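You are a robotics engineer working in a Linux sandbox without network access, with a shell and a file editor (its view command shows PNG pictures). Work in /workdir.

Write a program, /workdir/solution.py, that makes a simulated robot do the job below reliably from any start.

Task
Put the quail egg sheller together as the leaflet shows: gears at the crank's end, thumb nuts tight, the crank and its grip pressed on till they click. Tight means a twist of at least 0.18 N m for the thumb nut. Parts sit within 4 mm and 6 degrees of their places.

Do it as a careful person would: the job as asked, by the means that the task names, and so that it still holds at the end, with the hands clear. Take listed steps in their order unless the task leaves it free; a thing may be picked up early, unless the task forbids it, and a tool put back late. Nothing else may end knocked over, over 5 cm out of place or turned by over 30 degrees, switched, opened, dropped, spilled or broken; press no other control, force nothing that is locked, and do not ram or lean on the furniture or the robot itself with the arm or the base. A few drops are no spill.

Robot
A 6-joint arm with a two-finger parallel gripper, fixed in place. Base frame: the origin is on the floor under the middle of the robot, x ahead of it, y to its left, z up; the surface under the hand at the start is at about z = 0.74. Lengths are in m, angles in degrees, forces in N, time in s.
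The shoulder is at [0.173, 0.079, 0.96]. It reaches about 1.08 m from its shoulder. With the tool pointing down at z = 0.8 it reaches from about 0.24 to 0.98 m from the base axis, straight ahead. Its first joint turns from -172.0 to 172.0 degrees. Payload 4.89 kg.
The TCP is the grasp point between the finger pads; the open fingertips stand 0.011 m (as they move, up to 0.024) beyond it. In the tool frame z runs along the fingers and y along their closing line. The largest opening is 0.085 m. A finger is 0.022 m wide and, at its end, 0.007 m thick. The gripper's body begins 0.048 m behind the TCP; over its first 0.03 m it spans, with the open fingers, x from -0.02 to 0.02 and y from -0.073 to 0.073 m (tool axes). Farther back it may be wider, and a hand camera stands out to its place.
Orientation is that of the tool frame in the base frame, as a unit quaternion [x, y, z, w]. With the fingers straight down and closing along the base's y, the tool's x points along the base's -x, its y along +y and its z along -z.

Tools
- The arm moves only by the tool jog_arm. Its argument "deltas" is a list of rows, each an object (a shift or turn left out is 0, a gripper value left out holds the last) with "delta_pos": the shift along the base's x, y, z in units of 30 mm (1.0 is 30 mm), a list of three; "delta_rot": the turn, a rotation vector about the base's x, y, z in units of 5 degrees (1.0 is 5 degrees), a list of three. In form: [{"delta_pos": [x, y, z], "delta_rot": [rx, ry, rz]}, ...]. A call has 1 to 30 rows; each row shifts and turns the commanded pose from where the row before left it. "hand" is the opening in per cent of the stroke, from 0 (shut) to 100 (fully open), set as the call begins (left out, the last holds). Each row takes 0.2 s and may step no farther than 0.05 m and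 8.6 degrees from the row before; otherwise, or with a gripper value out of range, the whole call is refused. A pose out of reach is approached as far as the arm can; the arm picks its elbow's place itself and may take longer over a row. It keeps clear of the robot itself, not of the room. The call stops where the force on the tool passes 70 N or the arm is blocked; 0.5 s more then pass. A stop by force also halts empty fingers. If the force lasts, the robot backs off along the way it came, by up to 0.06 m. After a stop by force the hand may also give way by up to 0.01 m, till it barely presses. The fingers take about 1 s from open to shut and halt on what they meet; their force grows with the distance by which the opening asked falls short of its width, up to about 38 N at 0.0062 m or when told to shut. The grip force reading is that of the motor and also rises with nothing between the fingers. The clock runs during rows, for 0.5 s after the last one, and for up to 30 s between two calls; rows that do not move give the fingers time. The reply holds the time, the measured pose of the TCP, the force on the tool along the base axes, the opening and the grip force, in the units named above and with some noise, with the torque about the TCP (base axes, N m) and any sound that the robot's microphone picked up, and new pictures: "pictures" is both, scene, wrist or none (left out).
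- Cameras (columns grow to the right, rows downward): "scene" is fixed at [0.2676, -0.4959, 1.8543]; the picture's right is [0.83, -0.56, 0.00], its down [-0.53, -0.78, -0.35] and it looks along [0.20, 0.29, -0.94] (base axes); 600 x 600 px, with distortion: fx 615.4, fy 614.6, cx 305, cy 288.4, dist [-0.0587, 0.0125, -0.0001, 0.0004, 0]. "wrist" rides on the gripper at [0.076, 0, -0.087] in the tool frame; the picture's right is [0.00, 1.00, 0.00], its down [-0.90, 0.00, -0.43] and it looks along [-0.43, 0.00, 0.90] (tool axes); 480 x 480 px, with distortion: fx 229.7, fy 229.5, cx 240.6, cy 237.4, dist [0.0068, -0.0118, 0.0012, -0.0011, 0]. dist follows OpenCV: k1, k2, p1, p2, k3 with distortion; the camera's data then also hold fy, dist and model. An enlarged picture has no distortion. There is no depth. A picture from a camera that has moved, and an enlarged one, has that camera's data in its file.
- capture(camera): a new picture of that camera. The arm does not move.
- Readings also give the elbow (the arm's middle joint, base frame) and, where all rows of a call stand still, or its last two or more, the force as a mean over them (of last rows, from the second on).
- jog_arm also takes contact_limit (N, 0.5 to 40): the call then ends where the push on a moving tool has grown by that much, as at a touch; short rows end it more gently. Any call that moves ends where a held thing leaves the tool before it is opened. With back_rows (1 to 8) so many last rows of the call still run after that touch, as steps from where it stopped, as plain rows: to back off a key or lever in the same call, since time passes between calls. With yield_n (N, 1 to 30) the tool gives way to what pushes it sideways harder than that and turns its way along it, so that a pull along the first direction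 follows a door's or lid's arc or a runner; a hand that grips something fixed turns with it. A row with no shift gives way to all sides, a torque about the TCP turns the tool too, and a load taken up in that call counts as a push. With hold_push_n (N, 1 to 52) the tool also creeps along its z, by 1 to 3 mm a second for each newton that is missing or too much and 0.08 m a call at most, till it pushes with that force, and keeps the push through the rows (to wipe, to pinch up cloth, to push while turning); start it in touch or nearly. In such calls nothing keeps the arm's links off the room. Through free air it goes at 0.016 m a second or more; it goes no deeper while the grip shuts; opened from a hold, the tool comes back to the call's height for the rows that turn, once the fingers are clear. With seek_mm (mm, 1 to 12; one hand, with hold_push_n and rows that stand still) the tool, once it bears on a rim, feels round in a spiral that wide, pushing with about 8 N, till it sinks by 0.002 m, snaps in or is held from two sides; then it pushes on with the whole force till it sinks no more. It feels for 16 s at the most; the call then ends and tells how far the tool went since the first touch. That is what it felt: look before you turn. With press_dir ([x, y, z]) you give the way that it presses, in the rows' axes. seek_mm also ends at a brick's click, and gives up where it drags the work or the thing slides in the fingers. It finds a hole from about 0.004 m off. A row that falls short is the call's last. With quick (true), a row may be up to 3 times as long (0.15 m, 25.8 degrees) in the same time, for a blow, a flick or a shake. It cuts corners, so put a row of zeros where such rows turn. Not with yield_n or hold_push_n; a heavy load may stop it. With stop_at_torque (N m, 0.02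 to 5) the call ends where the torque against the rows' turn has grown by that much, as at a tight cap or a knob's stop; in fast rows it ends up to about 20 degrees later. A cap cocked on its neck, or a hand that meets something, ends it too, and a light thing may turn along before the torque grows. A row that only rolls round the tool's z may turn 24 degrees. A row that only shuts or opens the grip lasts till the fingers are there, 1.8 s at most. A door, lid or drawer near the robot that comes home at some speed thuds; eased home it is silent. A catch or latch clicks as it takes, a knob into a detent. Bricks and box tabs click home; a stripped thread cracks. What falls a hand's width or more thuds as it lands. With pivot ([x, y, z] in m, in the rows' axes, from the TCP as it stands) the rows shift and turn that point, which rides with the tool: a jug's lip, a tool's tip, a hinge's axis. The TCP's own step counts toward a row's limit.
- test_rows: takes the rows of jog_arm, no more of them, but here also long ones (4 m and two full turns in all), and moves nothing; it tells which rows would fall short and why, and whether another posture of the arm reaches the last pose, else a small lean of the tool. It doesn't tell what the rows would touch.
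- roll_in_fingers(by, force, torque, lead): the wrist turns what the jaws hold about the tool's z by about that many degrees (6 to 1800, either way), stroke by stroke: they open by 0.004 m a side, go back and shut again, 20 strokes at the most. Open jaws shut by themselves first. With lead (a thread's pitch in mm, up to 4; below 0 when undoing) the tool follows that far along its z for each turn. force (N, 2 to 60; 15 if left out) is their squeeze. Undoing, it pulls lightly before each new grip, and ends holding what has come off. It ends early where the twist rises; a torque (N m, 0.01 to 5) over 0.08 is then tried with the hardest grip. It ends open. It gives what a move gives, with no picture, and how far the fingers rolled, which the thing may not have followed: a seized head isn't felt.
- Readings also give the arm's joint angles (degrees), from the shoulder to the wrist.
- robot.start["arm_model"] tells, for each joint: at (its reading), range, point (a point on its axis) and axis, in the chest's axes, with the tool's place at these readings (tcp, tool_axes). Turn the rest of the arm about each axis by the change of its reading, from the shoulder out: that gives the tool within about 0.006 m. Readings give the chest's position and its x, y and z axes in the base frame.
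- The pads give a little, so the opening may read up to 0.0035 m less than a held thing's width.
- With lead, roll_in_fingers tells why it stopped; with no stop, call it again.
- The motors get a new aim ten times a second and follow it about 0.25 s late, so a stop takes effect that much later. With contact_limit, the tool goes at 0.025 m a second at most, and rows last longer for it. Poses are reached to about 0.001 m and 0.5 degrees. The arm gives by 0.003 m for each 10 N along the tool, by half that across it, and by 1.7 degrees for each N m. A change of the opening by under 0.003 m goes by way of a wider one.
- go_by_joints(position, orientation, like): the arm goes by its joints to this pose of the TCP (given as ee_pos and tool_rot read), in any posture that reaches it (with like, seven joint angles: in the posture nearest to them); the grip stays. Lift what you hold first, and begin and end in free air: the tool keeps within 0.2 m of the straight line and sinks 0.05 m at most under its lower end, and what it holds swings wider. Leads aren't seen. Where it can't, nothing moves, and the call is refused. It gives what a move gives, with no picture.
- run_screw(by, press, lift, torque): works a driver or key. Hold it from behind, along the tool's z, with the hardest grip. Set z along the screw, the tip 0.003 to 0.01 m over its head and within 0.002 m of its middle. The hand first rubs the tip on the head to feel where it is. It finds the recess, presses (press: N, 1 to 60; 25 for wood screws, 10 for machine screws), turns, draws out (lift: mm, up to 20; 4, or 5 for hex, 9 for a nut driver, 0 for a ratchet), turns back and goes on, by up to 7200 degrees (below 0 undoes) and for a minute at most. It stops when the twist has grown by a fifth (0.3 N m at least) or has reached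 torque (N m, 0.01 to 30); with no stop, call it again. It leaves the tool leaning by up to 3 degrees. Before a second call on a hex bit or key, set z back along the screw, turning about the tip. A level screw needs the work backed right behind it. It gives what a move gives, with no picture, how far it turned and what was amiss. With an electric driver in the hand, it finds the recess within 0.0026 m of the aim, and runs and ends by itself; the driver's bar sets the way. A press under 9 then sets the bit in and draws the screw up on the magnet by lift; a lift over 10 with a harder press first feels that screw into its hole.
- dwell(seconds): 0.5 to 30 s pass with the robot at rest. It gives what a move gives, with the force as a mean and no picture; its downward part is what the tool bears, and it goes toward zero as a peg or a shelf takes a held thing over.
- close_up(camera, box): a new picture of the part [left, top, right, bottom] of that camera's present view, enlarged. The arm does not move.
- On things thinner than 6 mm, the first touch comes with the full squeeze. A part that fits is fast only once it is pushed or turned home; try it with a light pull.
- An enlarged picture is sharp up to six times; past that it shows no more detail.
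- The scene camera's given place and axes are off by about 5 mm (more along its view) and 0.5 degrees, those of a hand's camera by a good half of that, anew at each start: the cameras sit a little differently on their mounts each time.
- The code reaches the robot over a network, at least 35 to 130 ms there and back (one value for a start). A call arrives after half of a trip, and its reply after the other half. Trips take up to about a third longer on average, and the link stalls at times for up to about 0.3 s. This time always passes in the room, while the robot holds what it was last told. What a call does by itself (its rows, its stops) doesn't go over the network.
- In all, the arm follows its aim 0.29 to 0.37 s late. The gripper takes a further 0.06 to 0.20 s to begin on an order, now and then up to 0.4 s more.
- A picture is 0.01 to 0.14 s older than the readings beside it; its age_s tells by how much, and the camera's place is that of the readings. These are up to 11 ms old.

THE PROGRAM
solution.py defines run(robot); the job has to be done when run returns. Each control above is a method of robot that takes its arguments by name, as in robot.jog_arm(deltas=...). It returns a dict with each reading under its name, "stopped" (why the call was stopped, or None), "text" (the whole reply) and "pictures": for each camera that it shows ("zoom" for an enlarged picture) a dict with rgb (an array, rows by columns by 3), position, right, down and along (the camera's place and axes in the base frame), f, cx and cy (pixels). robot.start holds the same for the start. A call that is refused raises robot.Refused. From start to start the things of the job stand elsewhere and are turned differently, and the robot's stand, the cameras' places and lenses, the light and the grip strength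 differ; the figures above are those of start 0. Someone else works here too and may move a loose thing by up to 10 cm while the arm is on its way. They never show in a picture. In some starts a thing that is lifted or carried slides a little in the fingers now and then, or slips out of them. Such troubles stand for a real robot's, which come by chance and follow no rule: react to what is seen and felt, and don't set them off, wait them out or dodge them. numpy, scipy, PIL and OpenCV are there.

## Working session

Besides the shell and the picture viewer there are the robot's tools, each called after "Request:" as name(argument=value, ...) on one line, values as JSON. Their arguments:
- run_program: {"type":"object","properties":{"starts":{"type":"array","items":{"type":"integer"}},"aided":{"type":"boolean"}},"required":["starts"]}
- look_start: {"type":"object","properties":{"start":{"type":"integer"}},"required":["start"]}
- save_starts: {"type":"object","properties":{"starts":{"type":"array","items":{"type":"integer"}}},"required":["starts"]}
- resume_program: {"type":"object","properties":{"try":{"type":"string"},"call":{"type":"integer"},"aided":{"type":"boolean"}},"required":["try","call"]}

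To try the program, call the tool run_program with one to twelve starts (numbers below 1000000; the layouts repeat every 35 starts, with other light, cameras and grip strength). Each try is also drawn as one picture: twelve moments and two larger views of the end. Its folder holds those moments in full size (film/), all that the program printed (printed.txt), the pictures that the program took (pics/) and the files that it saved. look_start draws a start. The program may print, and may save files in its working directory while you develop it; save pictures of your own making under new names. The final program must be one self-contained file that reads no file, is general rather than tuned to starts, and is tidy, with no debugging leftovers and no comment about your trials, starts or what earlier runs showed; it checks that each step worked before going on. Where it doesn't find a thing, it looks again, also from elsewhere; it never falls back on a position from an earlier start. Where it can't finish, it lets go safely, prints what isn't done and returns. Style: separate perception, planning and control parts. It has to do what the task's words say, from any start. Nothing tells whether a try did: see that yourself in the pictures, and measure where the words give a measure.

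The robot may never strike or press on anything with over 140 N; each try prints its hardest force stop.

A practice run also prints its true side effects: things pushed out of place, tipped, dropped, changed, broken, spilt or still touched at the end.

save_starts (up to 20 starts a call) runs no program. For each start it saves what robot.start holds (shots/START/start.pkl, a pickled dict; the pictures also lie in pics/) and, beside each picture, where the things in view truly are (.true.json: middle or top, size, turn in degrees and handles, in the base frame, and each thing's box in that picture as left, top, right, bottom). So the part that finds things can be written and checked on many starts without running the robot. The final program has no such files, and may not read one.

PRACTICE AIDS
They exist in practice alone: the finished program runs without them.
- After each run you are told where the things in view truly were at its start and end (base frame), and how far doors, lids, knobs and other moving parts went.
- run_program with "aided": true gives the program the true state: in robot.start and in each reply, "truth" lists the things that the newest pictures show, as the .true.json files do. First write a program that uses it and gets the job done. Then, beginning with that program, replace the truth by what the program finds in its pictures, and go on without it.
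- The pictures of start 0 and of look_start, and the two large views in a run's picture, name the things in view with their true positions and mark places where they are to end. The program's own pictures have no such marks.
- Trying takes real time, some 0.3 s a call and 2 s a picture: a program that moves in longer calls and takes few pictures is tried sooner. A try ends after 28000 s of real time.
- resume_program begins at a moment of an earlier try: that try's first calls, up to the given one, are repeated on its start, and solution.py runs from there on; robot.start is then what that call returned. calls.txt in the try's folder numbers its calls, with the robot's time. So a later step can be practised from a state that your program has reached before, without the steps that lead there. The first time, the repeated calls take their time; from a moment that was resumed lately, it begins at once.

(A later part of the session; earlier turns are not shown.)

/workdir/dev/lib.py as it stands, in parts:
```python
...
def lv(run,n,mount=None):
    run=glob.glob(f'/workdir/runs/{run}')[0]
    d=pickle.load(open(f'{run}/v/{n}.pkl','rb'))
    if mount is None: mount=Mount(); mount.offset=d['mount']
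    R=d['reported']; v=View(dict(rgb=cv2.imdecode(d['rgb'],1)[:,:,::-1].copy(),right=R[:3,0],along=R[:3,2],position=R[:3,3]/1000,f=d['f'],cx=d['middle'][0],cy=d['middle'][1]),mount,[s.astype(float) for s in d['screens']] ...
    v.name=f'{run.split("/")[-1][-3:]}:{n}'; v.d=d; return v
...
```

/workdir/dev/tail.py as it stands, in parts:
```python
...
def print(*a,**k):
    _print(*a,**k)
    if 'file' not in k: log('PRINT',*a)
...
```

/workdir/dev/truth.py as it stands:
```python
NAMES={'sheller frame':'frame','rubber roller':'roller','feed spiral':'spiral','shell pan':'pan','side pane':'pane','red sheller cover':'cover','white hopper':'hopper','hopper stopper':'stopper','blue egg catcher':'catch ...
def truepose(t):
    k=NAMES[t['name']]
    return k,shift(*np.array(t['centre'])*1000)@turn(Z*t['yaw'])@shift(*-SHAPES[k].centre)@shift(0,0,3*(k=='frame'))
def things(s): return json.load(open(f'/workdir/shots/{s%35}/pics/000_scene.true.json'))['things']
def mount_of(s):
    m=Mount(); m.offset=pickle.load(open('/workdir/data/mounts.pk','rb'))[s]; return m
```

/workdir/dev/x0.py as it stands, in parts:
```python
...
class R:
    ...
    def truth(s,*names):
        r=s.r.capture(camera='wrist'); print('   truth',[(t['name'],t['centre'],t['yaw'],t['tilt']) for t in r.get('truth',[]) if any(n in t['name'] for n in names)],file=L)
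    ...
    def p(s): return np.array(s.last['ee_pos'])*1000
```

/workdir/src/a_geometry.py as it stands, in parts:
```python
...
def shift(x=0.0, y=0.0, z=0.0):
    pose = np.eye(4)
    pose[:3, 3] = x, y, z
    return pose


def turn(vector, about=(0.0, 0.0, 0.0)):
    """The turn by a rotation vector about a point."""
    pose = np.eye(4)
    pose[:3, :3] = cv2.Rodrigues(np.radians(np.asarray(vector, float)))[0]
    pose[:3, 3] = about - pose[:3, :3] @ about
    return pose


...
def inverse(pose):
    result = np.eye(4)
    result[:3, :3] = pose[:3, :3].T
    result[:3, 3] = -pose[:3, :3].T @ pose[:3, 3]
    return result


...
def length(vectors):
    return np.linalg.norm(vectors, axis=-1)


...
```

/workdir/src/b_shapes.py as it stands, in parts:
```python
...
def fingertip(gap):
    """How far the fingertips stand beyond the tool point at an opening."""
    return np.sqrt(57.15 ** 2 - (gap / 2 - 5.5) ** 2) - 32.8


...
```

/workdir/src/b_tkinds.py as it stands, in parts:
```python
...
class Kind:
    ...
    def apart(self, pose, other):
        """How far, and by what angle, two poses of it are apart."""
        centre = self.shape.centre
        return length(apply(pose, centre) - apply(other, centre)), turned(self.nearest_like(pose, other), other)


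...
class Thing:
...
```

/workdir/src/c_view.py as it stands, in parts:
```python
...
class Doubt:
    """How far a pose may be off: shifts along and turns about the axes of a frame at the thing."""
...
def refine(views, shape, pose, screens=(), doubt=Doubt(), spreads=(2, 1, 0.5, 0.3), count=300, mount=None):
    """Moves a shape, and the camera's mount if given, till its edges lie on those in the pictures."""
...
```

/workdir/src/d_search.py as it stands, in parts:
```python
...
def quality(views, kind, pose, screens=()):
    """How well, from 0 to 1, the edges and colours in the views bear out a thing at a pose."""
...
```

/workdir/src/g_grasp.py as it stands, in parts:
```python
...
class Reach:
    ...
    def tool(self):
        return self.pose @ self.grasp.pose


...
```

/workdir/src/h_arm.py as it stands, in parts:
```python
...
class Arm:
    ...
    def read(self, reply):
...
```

View /workdir/tmp/m.png

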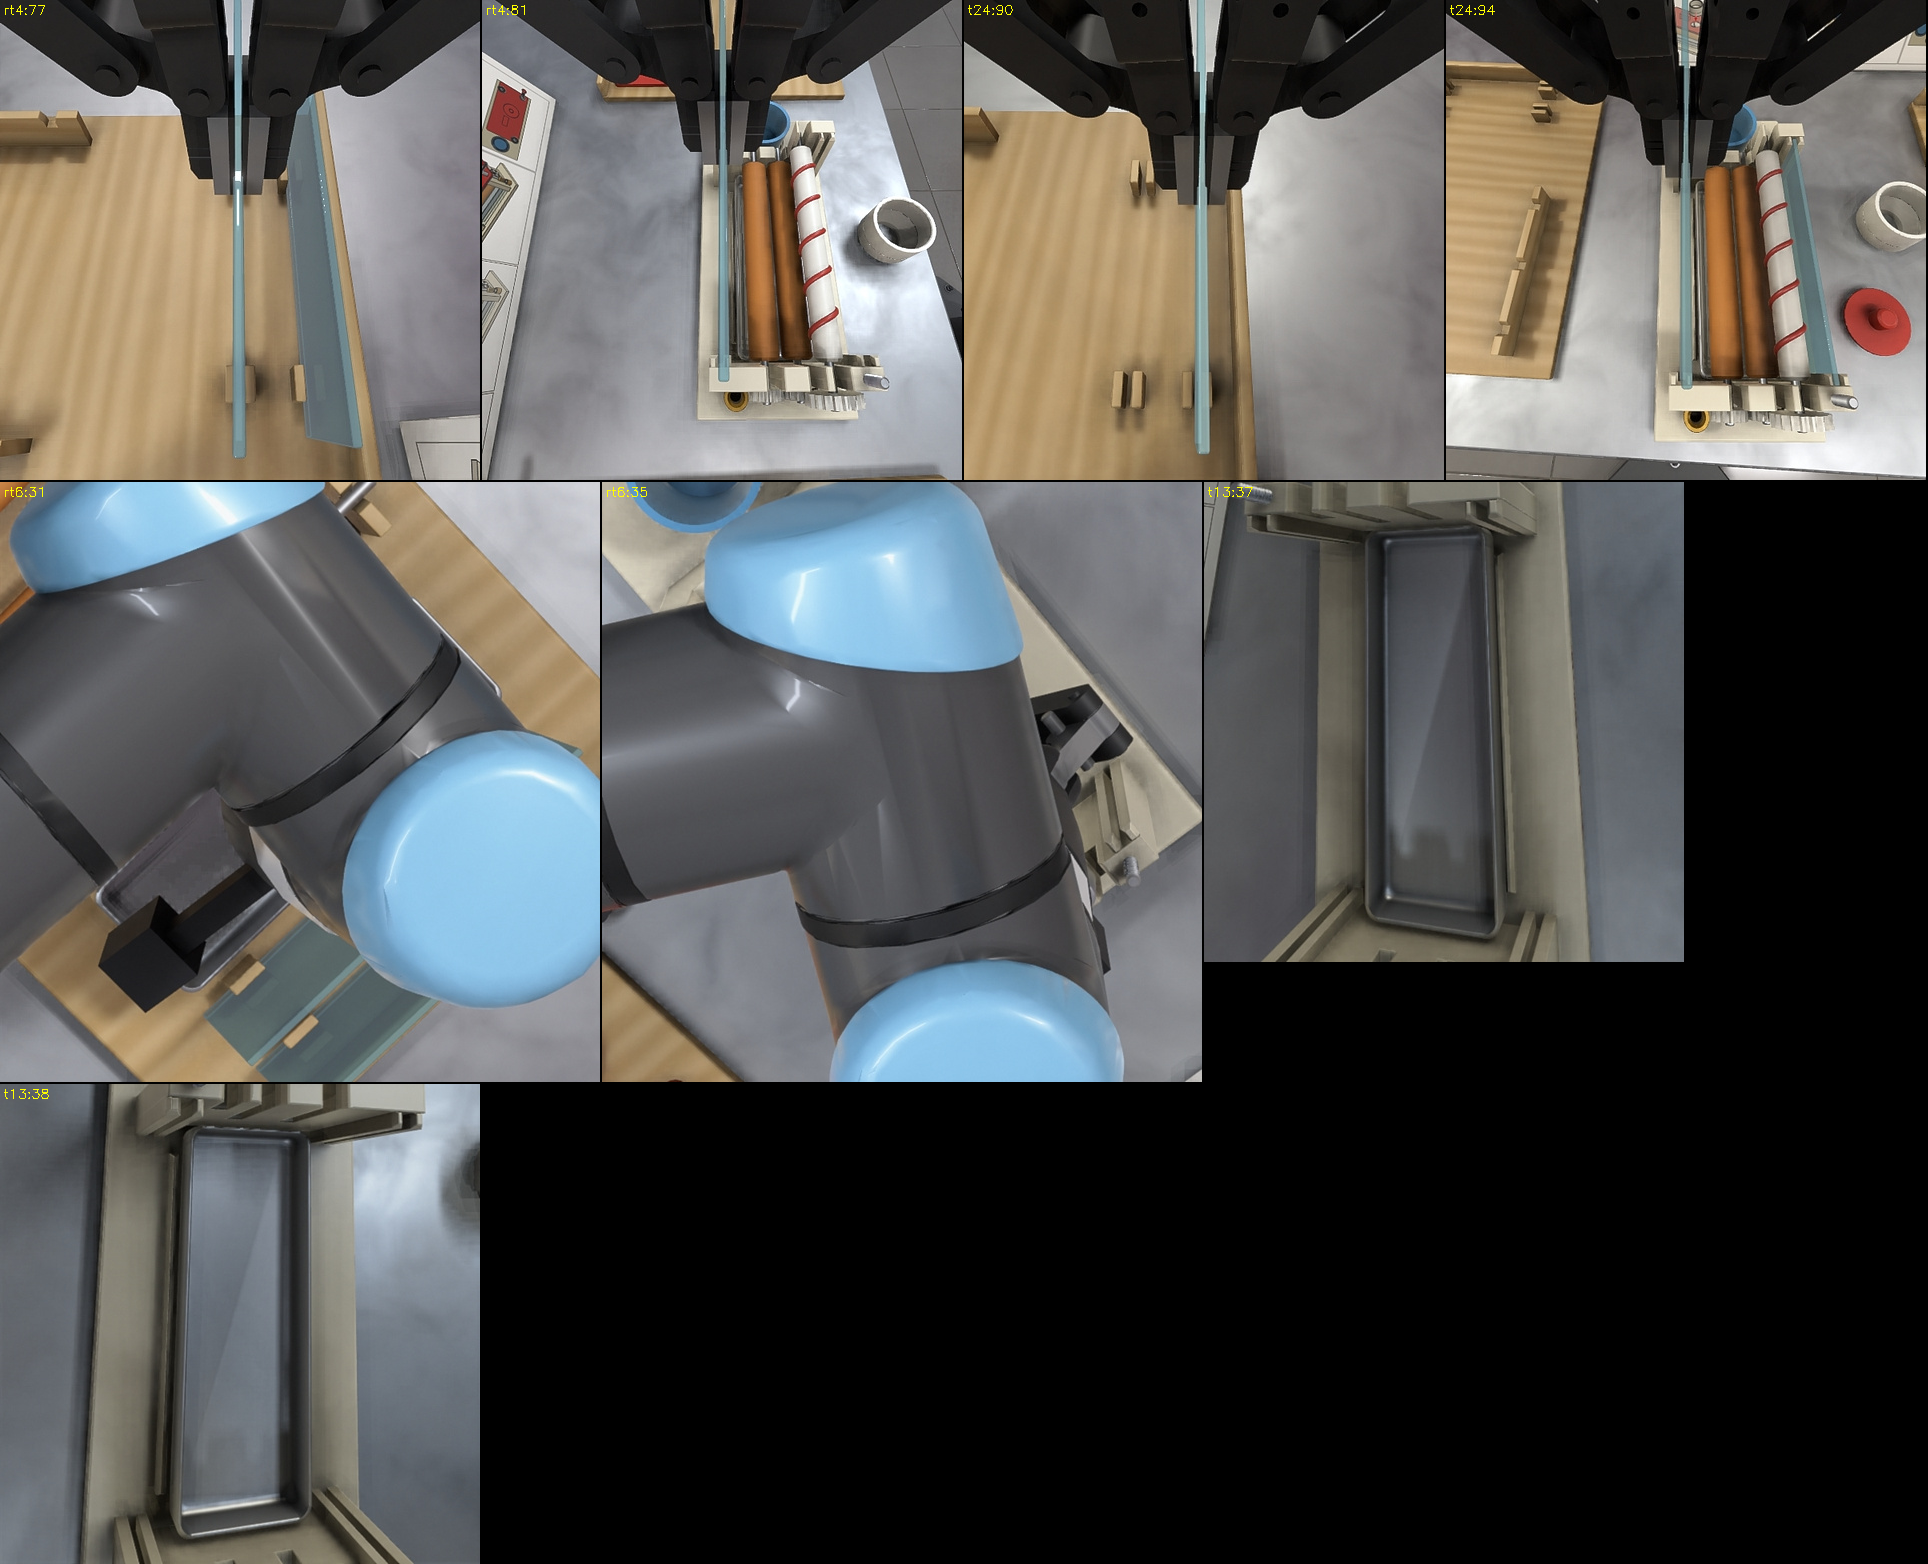

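```bash
cd /workdir && cat > tmp/acc.py <<'EOF'
import re,numpy as np,sys
np.set_printoptions(precision=1,suppress=True,linewidth=200)
cmd=None; out=[]; E=[]
for l in open(f'runs/{sys.argv[1]}/log.txt'):
    m=re.search(r'^\[(\d+) .*jog_ (\d+) \[(.*?)\] (.*)-> \[(.*?)\] F.*gap [-\d.]+ (.*)',l)
    if not m: continue
    d=np.array(m[3].split(),float); p=np.array(m[5].split(),float)
    if cmd is None: cmd=p.copy(); continue
    cmd=cmd+d; out.append(f'{m[1]}:{m[2]}{p-cmd}'+('STOP' if m[6].strip() else ''))
    if m[6].strip(): cmd[2]=p[2]
print(' '.join(out[int(sys.argv[2]):int(sys.argv[3])]).replace('[ ','[').replace('  ',' '))
EOF
python tmp/acc.py 012_start4 0 150
```

```text
3:6[-1.7 0.4 -2.5] 6:10[0.1 0.3 0.8] 9:5[-1.4 1.  0.2] 11:10[-0.6 -0.9 1.1] 14:12[-2.1 -1.3 0.2] 16:9[-1.2 -0.2 -0.1] 18:17[-0.5 0.1 0.5] 20:6[-1.9 -0.7 -0.4] 22:26[-1.4 -0.4 0.6] 24:6[-2.  0.1 -1.2] 27:6[-0.4 1.3 0.1] 29:7[0.3 -1.2 0.7] 31:7[-1.4 -0.6 -0.6] 33:14[-1. -1.8 0.3] 35:4[-0.9 -1.8 0.6] 36:1[-1.6 -2.2 0.3] 37:1[-1.2 -2.3 0.1] 38:1[-1. -2.5 -0.1] 39:10[-0.2 -2.3 -0.5] 40:1[0.3 -2. -0.9] 41:1[-0.1 -2.3 -0.2] 42:1[-0.2 -2.5 0.3] 43:1[-0.6 -1.8 0.5] 44:7[0. -2.4 0.6] 46:11[-1.5 -4.2 -1.5] 48:7[-1.8 -3.4 -1.8] 50:10[-0.7 -2.8 0.2] 52:8[-0.7 -1.8 0.1] 53:1[-0.6 -2.  0.1] 54:1[-0.4 -1.8 -0. ] 55:1[-0.3 -1.9 0.7] 56:10[0.2 -1.7 0.9] 57:1[0.2 -1.7 0.9] 58:7[-1. -1.3 1.3] 59:7[-1.6 -4.1 -1.1] 61:7[-1.2 -2.1 -0.4] 63:7[1.3 -0.5 -0.6] 65:12[-0.4 -2.4 -0. ] 67:7[-1.2 -0.9 1.3] 69:7[-2.1 -0.7 1.4] 71:29[0.6 -1.8 0.7] 73:4[1. 0.3 1.2] 74:1[0.9 -0.4 1.6] 75:1[0.8 0.4 0.9] 76:10[1.3 -1.3 1.3] 77:1[1.1 -0.9 1.5] 78:1[1. -0.7 1.5] 79:7[0.9 -0.4 2.3] 82:29[2.7 -2.  1.4] 84:7[2.6 -1.6 -0.8] 86:7[2.3 -1.2 -0.7] 89:7[1.4 -1.1 0.9] 90:1[0.7 -1.2 0.7] 91:1[1. -0.9 0.7] 92:10[0.8 0. -0.4] 93:19[1.6 0.4 -0.2] 94:1[1.2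 0.6 -0.4] 95:7[1. 0.7 0.6] 96:3[0.9 0.9 1.6] 97:1[0.9 0.8 0.5] 98:6[0.9 1.6 -0.2] 99:7[-1.1 2.  1.4] 101:7[0.1 1.7 0.9] 103:7[1.4 1. -0.1] 105:9[2. 0.2 0.7] 107:7[0.6 1.8 1.1] 109:6[2.3 1.6 0.7] 111:29[1.5 1.4 -0.8] 113:4[2.1 1.6 0.4] 114:11[1.8 0.2 -0.7] 115:1[1.6 0.3 -0.5] 116:1[1.2 0.3 0.5] 117:7[1.4 1.2 0.1] 119:30[1.3 1.1 -0.1] 121:7[3.3 0.6 -0.3] 123:7[2. 0.9 0.7] 125:7[2. 1. 0.1] 126:1[2.3 1.2 -0. ] 127:10[2.5 1.4 0.4] 128:1[2.7 1.6 0.3] 129:10[2.8 0.9 0.7] 130:8[2.9 0.3 0.5] 131:1[2.4 0.9 0.3] 132:10[2.4 1.1 1. ] 133:2[2.1 1.2 0.2] 134:5[2.3 1.4 1.7] 135:1[2.6 1.5 0.7] 136:7[2.4 0.9 1. ] 137:8[1.9 0.6 2.8] 139:7[0.8 1.4 1.7] 141:7[2.5 1.5 1.8] 143:8[1.4 0.1 0.9] 145:7[2.  0.6 -0.5] 147:7[2.9 2.1 1.1] 149:27[3.8 2.1 0.1] 151:4[3.5 1.9 -0.4] 152:10[2.4 2. -0.1] 153:1[2.6 2.2 -0.9] 154:1[2.5 2.2 -0.7] 155:8[2.3 2.5 0.2] 157:30[3.8 2.6 -0.1] 158:1[3.7 2.8 -0.2] 160:5[4.6 1.7 -0.5] 162:7[4. 1.8 0.8] 164:8[4.1 2.9 0.3] 165:1[4.1 3.8 -0.2] 166:1[3.6 3.5 -0.1] 167:1[4.1 3.7 0.2] 168:10[3.9 3.6 0.1] 169:1[3.8 3.6 0.3] 170:1[3.6 3.6 0.5] 171:1[3.4 3.8 0.4] 172:1[3.4 2.7 -0. ] 173:10[3.3 3.2 1. ]STOP 174:3[4.  3.5 -0.5] 175:1[4. 3.4 0.3] 176:1[4. 3.5 0.4] 177:10[4.2 3.5 2.3]STOP 178:3[4.3 3.4 0.6] 179:11[3.5 2.6 1.8] 180:8[3.3 3.1 1.4] 181:1[3.2 3.4 1.1] 182:1[3.3 2.7 1.5] 183:10[3.9 2.4 10.4]STOP 184:1[3.8 2.3 0.5] 185:1[3.8 2.4 0.9] 186:1[3.9 2.5 -0. ] 187:1[4.  2.7 -0.1] 188:10[3.9 3.1 0.3] 189:3[4.1 2.7 -0.2] 190:1[4.2 2.7 0.6] 191:7[4.9 2.5 0.7] 192:8[3.2 2.6 0.8] 194:7[4.3 4.2 0.9] 196:7[6.5 4.2 0.4] 198:8[5.2 1.5 0.8] 200:7[4.6 3.1 1.3] 202:7[4.1 2.5 2.2] 204:26[5.4 2.2 2. ] 206:4[4.8 2.3 2.5] 207:1[5.3 2.5 2. ] 208:1[5.4 2.6 1.7] 209:10[5.5 2.3 1.9] 210:1[5.5 2.4 1.9] 211:7[5.1 2. 2.8] 213:29[4.5 1.4 1.5] 215:7[5.8 3. 2. ] 217:7[5.1 1.1 3. ] 219:8[4.3 1. 1.8] 220:1[4.7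 1.4 2.4]
```

```bash
cd /workdir && cat > tmp/acc.py <<'EOF'
import re,numpy as np,sys,glob
np.set_printoptions(precision=2,suppress=True,linewidth=200)
S=[]
for f in glob.glob('runs/012*/log.txt'):
  p0=None; seq=[]
  for l in open(f):
    m=re.search(r'^\[(\d+) .*jog_ (\d+) \[(.*?)\] (.*)-> \[(.*?)\] F.*gap [-\d.]+ (.*)',l)
    if '. roll' in l: p0=None
    if not m: continue
    d=np.array(m[3].split(),float); p=np.array(m[5].split(),float)
    if p0 is None or m[6].strip(): S.append(seq); seq=[]
    else: seq.append((*(p-p0-d),int(m[2]),np.linalg.norm(d)/int(m[2])))
    p0=p
  S.append(seq)
S=[np.array(s) for s in S if len(s)>3]
for lag in (1,2,3,5,10,20,40): print(lag,np.concatenate([np.cumsum(s[:,:3],0)[lag:]-np.cumsum(s[:,:3],0)[:-lag] for s in S if len(s)>lag]).std(0))
A=np.concatenate([np.c_[s[:-1],s[1:]] for s in S])
for n,m in (('fast->slow',(A[:,4]>10)&(A[:,9]<6)),('1->1',(A[:,3]==1)&(A[:,8]==1))):
    a,b=A[m,:3].ravel(),A[m,5:8].ravel(); print(n,m.sum(),a.std(),b.std(),np.corrcoef(a,b)[0,1])
EOF
python tmp/acc.py; cat dev/base0.py | head -38
```

```text
1 [0.86 0.89 0.93]
2 [0.98 0.94 0.98]
3 [1.   0.99 1.03]
5 [1.06 1.05 1.06]
10 [1.17 1.14 1.14]
20 [1.28 1.37 1.24]
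40 [1.62 1.76 1.48]
fast->slow 132 1.1650746440164188 0.9565926886519949 -0.5055432656019723
1->1 294 0.4879406182785222 0.445613786929637 -0.367909749408592
import numpy as np, cv2, pickle, time, os
from scipy.spatial.transform import Rotation as Rot
def down(yaw=0.0, pitch=0.0):
    return Rot.from_euler('z',yaw,degrees=True)*Rot.from_euler('y',pitch,degrees=True)*Rot.from_quat([0,1,0,0])
class Arm:
    def __init__(s,robot):
        s.r=robot; s.last=robot.start
        s.p=np.array(s.last['ee_pos']); s.R=Rot.from_quat(s.last['tool_rot']); s.n=0
    def go(s,p=None,R=None,step=0.045,rstep=8.0,**kw):
        p=s.p if p is None else np.array(p,float); R=s.R if R is None else R
        rv=(R*s.R.inv()).as_rotvec(degrees=True); d=p-s.p
        n=max(1,int(np.ceil(max(np.linalg.norm(d)/step,np.linalg.norm(rv)/rstep))))
        rows=[{'delta_pos':list(d/n/0.03),'delta_rot':list(rv/n/5)}]*n
        for i in range(0,n,30):
            s.last=s.r.jog_arm(deltas=rows[i:i+30],**kw)
        s.p,s.R=p,R
        if s.last['stopped']:
            print('STOP',s.last['text']); s.p=np.array(s.last['ee_pos']); s.R=Rot.from_quat(s.last['tool_rot'])
        return s.last
    def save(s,rep,name):
        pickle.dump(rep,open(name+'.pkl','wb'))
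CAMP=np.array([0.076,0,-0.087]); CAMA=np.array([-0.429,0,0.9033])
def proj(c,P):
    d=np.atleast_2d(P)-c['position']; z=d@c['along']
    return np.c_[c['f']*(d@c['right'])/z+c['cx'],c['f']*(d@c['down'])/z+c['cy']]
def view(a,target,dist,yaw,pitch):
    R=down(yaw,pitch)
    cam=np.array(target)-R.apply(CAMA)*dist
    return cam-R.apply(CAMP),R
def wcam(p,R):
    return dict(position=p+R.apply(CAMP),right=R.apply([0,1,0]),down=R.apply([-0.9033,0,-0.429]),along=R.apply(CAMA),f=229.7,cx=240.6,cy=237.4)
def zoom(a,target,size,name):
    c=wcam(a.p,a.R); u,v=proj(c,np.array(target))[0]
    h=max(40,229.7*size/2/((np.array(target)-c['position'])@c['along']))
    u=np.clip(u,h,480-h); v=np.clip(v,h,480-h)
    r=a.r.close_up(camera='wrist',box=[int(u-h),int(v-h),int(u-h)+int(2*h),int(v-h)+int(2*h)])
    r['pose']=(a.last['ee_pos'],a.last['tool_rot']); r['cmd']=(a.p,a.R.as_quat())
    a.save(r,name); return r
```

```bash
cd /workdir && cat >> src/d_search.py <<'EOF'


def in_fingers(view, kind, pose, pinch):
    """A held thing as a view shows it: as it was grasped, unless it has plainly slid about the pinch."""
    still = Thing(kind, refine([view], kind.shape, pose, (), Doubt((1, 1, 0.2), (1, 0.2, 0.5), pinch), (1, 0.5, 0.3), 500))
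    doubt, slid = Doubt((4, 1, 4), (2, 5, 0.7 if kind.long else 4), pinch), []
    for x, z, pitch in itertools.product((-6, 0, 6), (-6, 0, 6), (-7, 0, 7)):
        guess = pinch @ shift(x, 0, z) @ turn(Y * pitch) @ inverse(pinch) @ pose
        slid.append(Thing(kind, refine([view], kind.shape, guess, (), doubt, (2, 1, 0.5, 0.3))))
    for thing in (still, *slid):
        thing.quality = quality([view], kind, thing.pose)
    return max(still, *slid, key=lambda thing: thing.quality + (0.06 if kind.long else 0.03) * (thing is still))
EOF
cat > tmp/hold.py <<'EOF'
import os; os.environ['OPENBLAS_NUM_THREADS']='1'
exec(open('dev/lib.py').read()); exec(open('dev/truth.py').read()); cv2.setNumThreads(1)
import re; np.set_printoptions(precision=1); rng=np.random.default_rng(0)
def holds(pat):
    for f in sorted(glob.glob(f'runs/{pat}/log.txt')):
        run=f.split('/')[1]; first=None
        for l in open(f):
            if 'take =>' in l: n=int(l.split()[-1])
            if 'to_seat' in l: first=None
            if 'measure_hold' in l:
                first=first or n
                if n!=first: yield run,first,n,l.split()[5]
R={}
for run,n0,n,k in holds('01[12]*'):
    if k not in sys.argv[1:]: continue
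    v=lv(run,n); kind=KINDS[k]; tool=v.d['tool']; prior=tool@lv(run,n0).d['hold']; pinch=tool@shift(z=fingertip(v.d['gap'])-6)
    t0=time.time(); a=in_fingers(v,kind,prior,pinch); dt=time.time()-t0
    tr=min((np.array(t['centre'])*1000-a.centre for t in v.d['truth'] if NAMES.get(t['name'])==k),key=length)@tool[:3,:3]
    P=pinch@shift(rng.uniform(-9,9),0,rng.uniform(-9,9))@turn([rng.uniform(-3,3),rng.uniform(-8,8),0])@inverse(pinch)
    b=in_fingers(v,kind,P@prior,pinch)
    R.setdefault(k,[]).append((*tr,*kind.apart(a.pose,prior),*kind.apart(a.pose,b.pose),a.quality*10,dt))
    if length(tr)>2.2 or np.greater(kind.apart(a.pose,prior),(3,3)).any() or np.greater(kind.apart(a.pose,b.pose),(1.5,2)).any(): print(run,n,k,np.array(R[k][-1]),round(b.quality,2))
for k,r in R.items(): print(k,len(r),'mean',np.mean(r,0),'std',np.std(r,0))
EOF
(python tmp/hold.py catcher pan spiral cover > tmp/h1.txt & python tmp/hold.py roller nut shaft hopper crank > tmp/h2.txt; wait; cat tmp/h1.txt tmp/h2.txt)
```

```text
011_start4 33 pan [ 0.5  1.3 -0.5  0.9  1.2  0.6  3.   7.5  0.6] 0.77
011_start6 32 pan [-0.  -0.3 -0.6  1.3  0.7  1.4  2.1  7.4  0.5] 0.79
012_start12 22 catcher [ 0.8 -0.   0.3  6.7  4.2  0.   0.   5.9  0.6] 0.59
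012_start12 111 cover [-0.3 -2.8  0.1  1.2  5.6  0.1  0.1  7.5  0.6] 0.76
012_start24 117 cover [-0.5  0.4 -0.6  3.5  0.3  0.   0.1  7.4  0.6] 0.74
012_start24 121 cover [-0.7  0.9 -0.7  3.6  0.3  0.1  0.1  7.4  0.6] 0.74
012_start24 125 cover [-0.6  0.7 -0.7  3.9  0.4  0.   0.1  7.5  0.6] 0.75
012_start26 107 cover [-0.2 -2.9 -0.3  1.   5.7  0.   0.   8.   0.6] 0.79
012_start32 35 pan [-0.6  0.3 -0.8  1.2  1.8  2.4  3.6  7.3  0.5] 0.72
012_start4 35 pan [0.  1.2 0.5 0.9 1.  1.9 3.1 7.3 0.5] 0.74
012_start4 107 cover [-0.4 -2.5 -1.   1.5  5.5  0.   0.   7.2  0.5] 0.73
012_start6 34 pan [-0.  -0.3 -1.3  9.3  3.1  1.7  1.7  8.   0.5] 0.8
012_start6 44 pan [ 0.3 -2.2  0.5  2.5  1.4  1.5  3.9  7.6  0.5] 0.73
012_start6 114 cover [ 0.  -3.8 -0.6  1.1  5.4  0.   0.   8.   0.4] 0.8
catcher 9 mean [ 0.3 -0.4  0.3  1.4  0.7  0.1  0.1  6.9  0.7] std [0.3 0.6 0.4 1.9 1.2 0.1 0.  0.9 0.1]
pan 11 mean [-0.4  0.2 -0.5  1.9  1.4  1.1  1.8  7.3  0.5] std [0.6 0.9 0.6 2.4 0.7 0.8 1.3 0.3 0. ]
spiral 8 mean [0.  0.1 0.1 0.7 0.3 0.3 0.2 6.  0.6] std [0.4 0.6 0.4 0.5 0.3 0.2 0.2 0.5 0. ]
cover 7 mean [-0.4 -1.4 -0.5  2.3  3.3  0.   0.1  7.6  0.5] std [0.2 1.8 0.3 1.2 2.6 0.  0.  0.3 0.1]
012_start32 58 roller [-0.9  0.3  0.4  0.4  0.3  1.7  1.4  5.9  0.7] 0.64
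roller 16 mean [-0.1 -0.1 -0.1  0.8  0.2  0.5  0.5  6.7  0.5] std [0.4 0.7 0.5 0.4 0.2 0.5 0.5 0.6 0.1]
nut 9 mean [ 0.4 -0.4  0.1  0.7  0.3  0.3  0.5  7.7  0.6] std [0.2 0.4 0.3 0.5 0.1 0.2 0.3 0.4 0.1]
shaft 3 mean [ 1.  -0.2 -0.7  0.6  0.4  0.6  0.2  7.9  0.6] std [0.4 0.9 0.4 0.2 0.3 0.2 0.  0.  0. ]
hopper 1 mean [ 0.1 -0.8 -0.5  0.9  0.2  0.3  0.1  8.4  0.6] std [0. 0. 0. 0. 0. 0. 0. 0. 0.]
crank 1 mean [ 1.  -0.9  0.5  1.2  0.8  0.4  0.5  7.9  0.6] std [0. 0. 0. 0. 0. 0. 0. 0. 0.]
```

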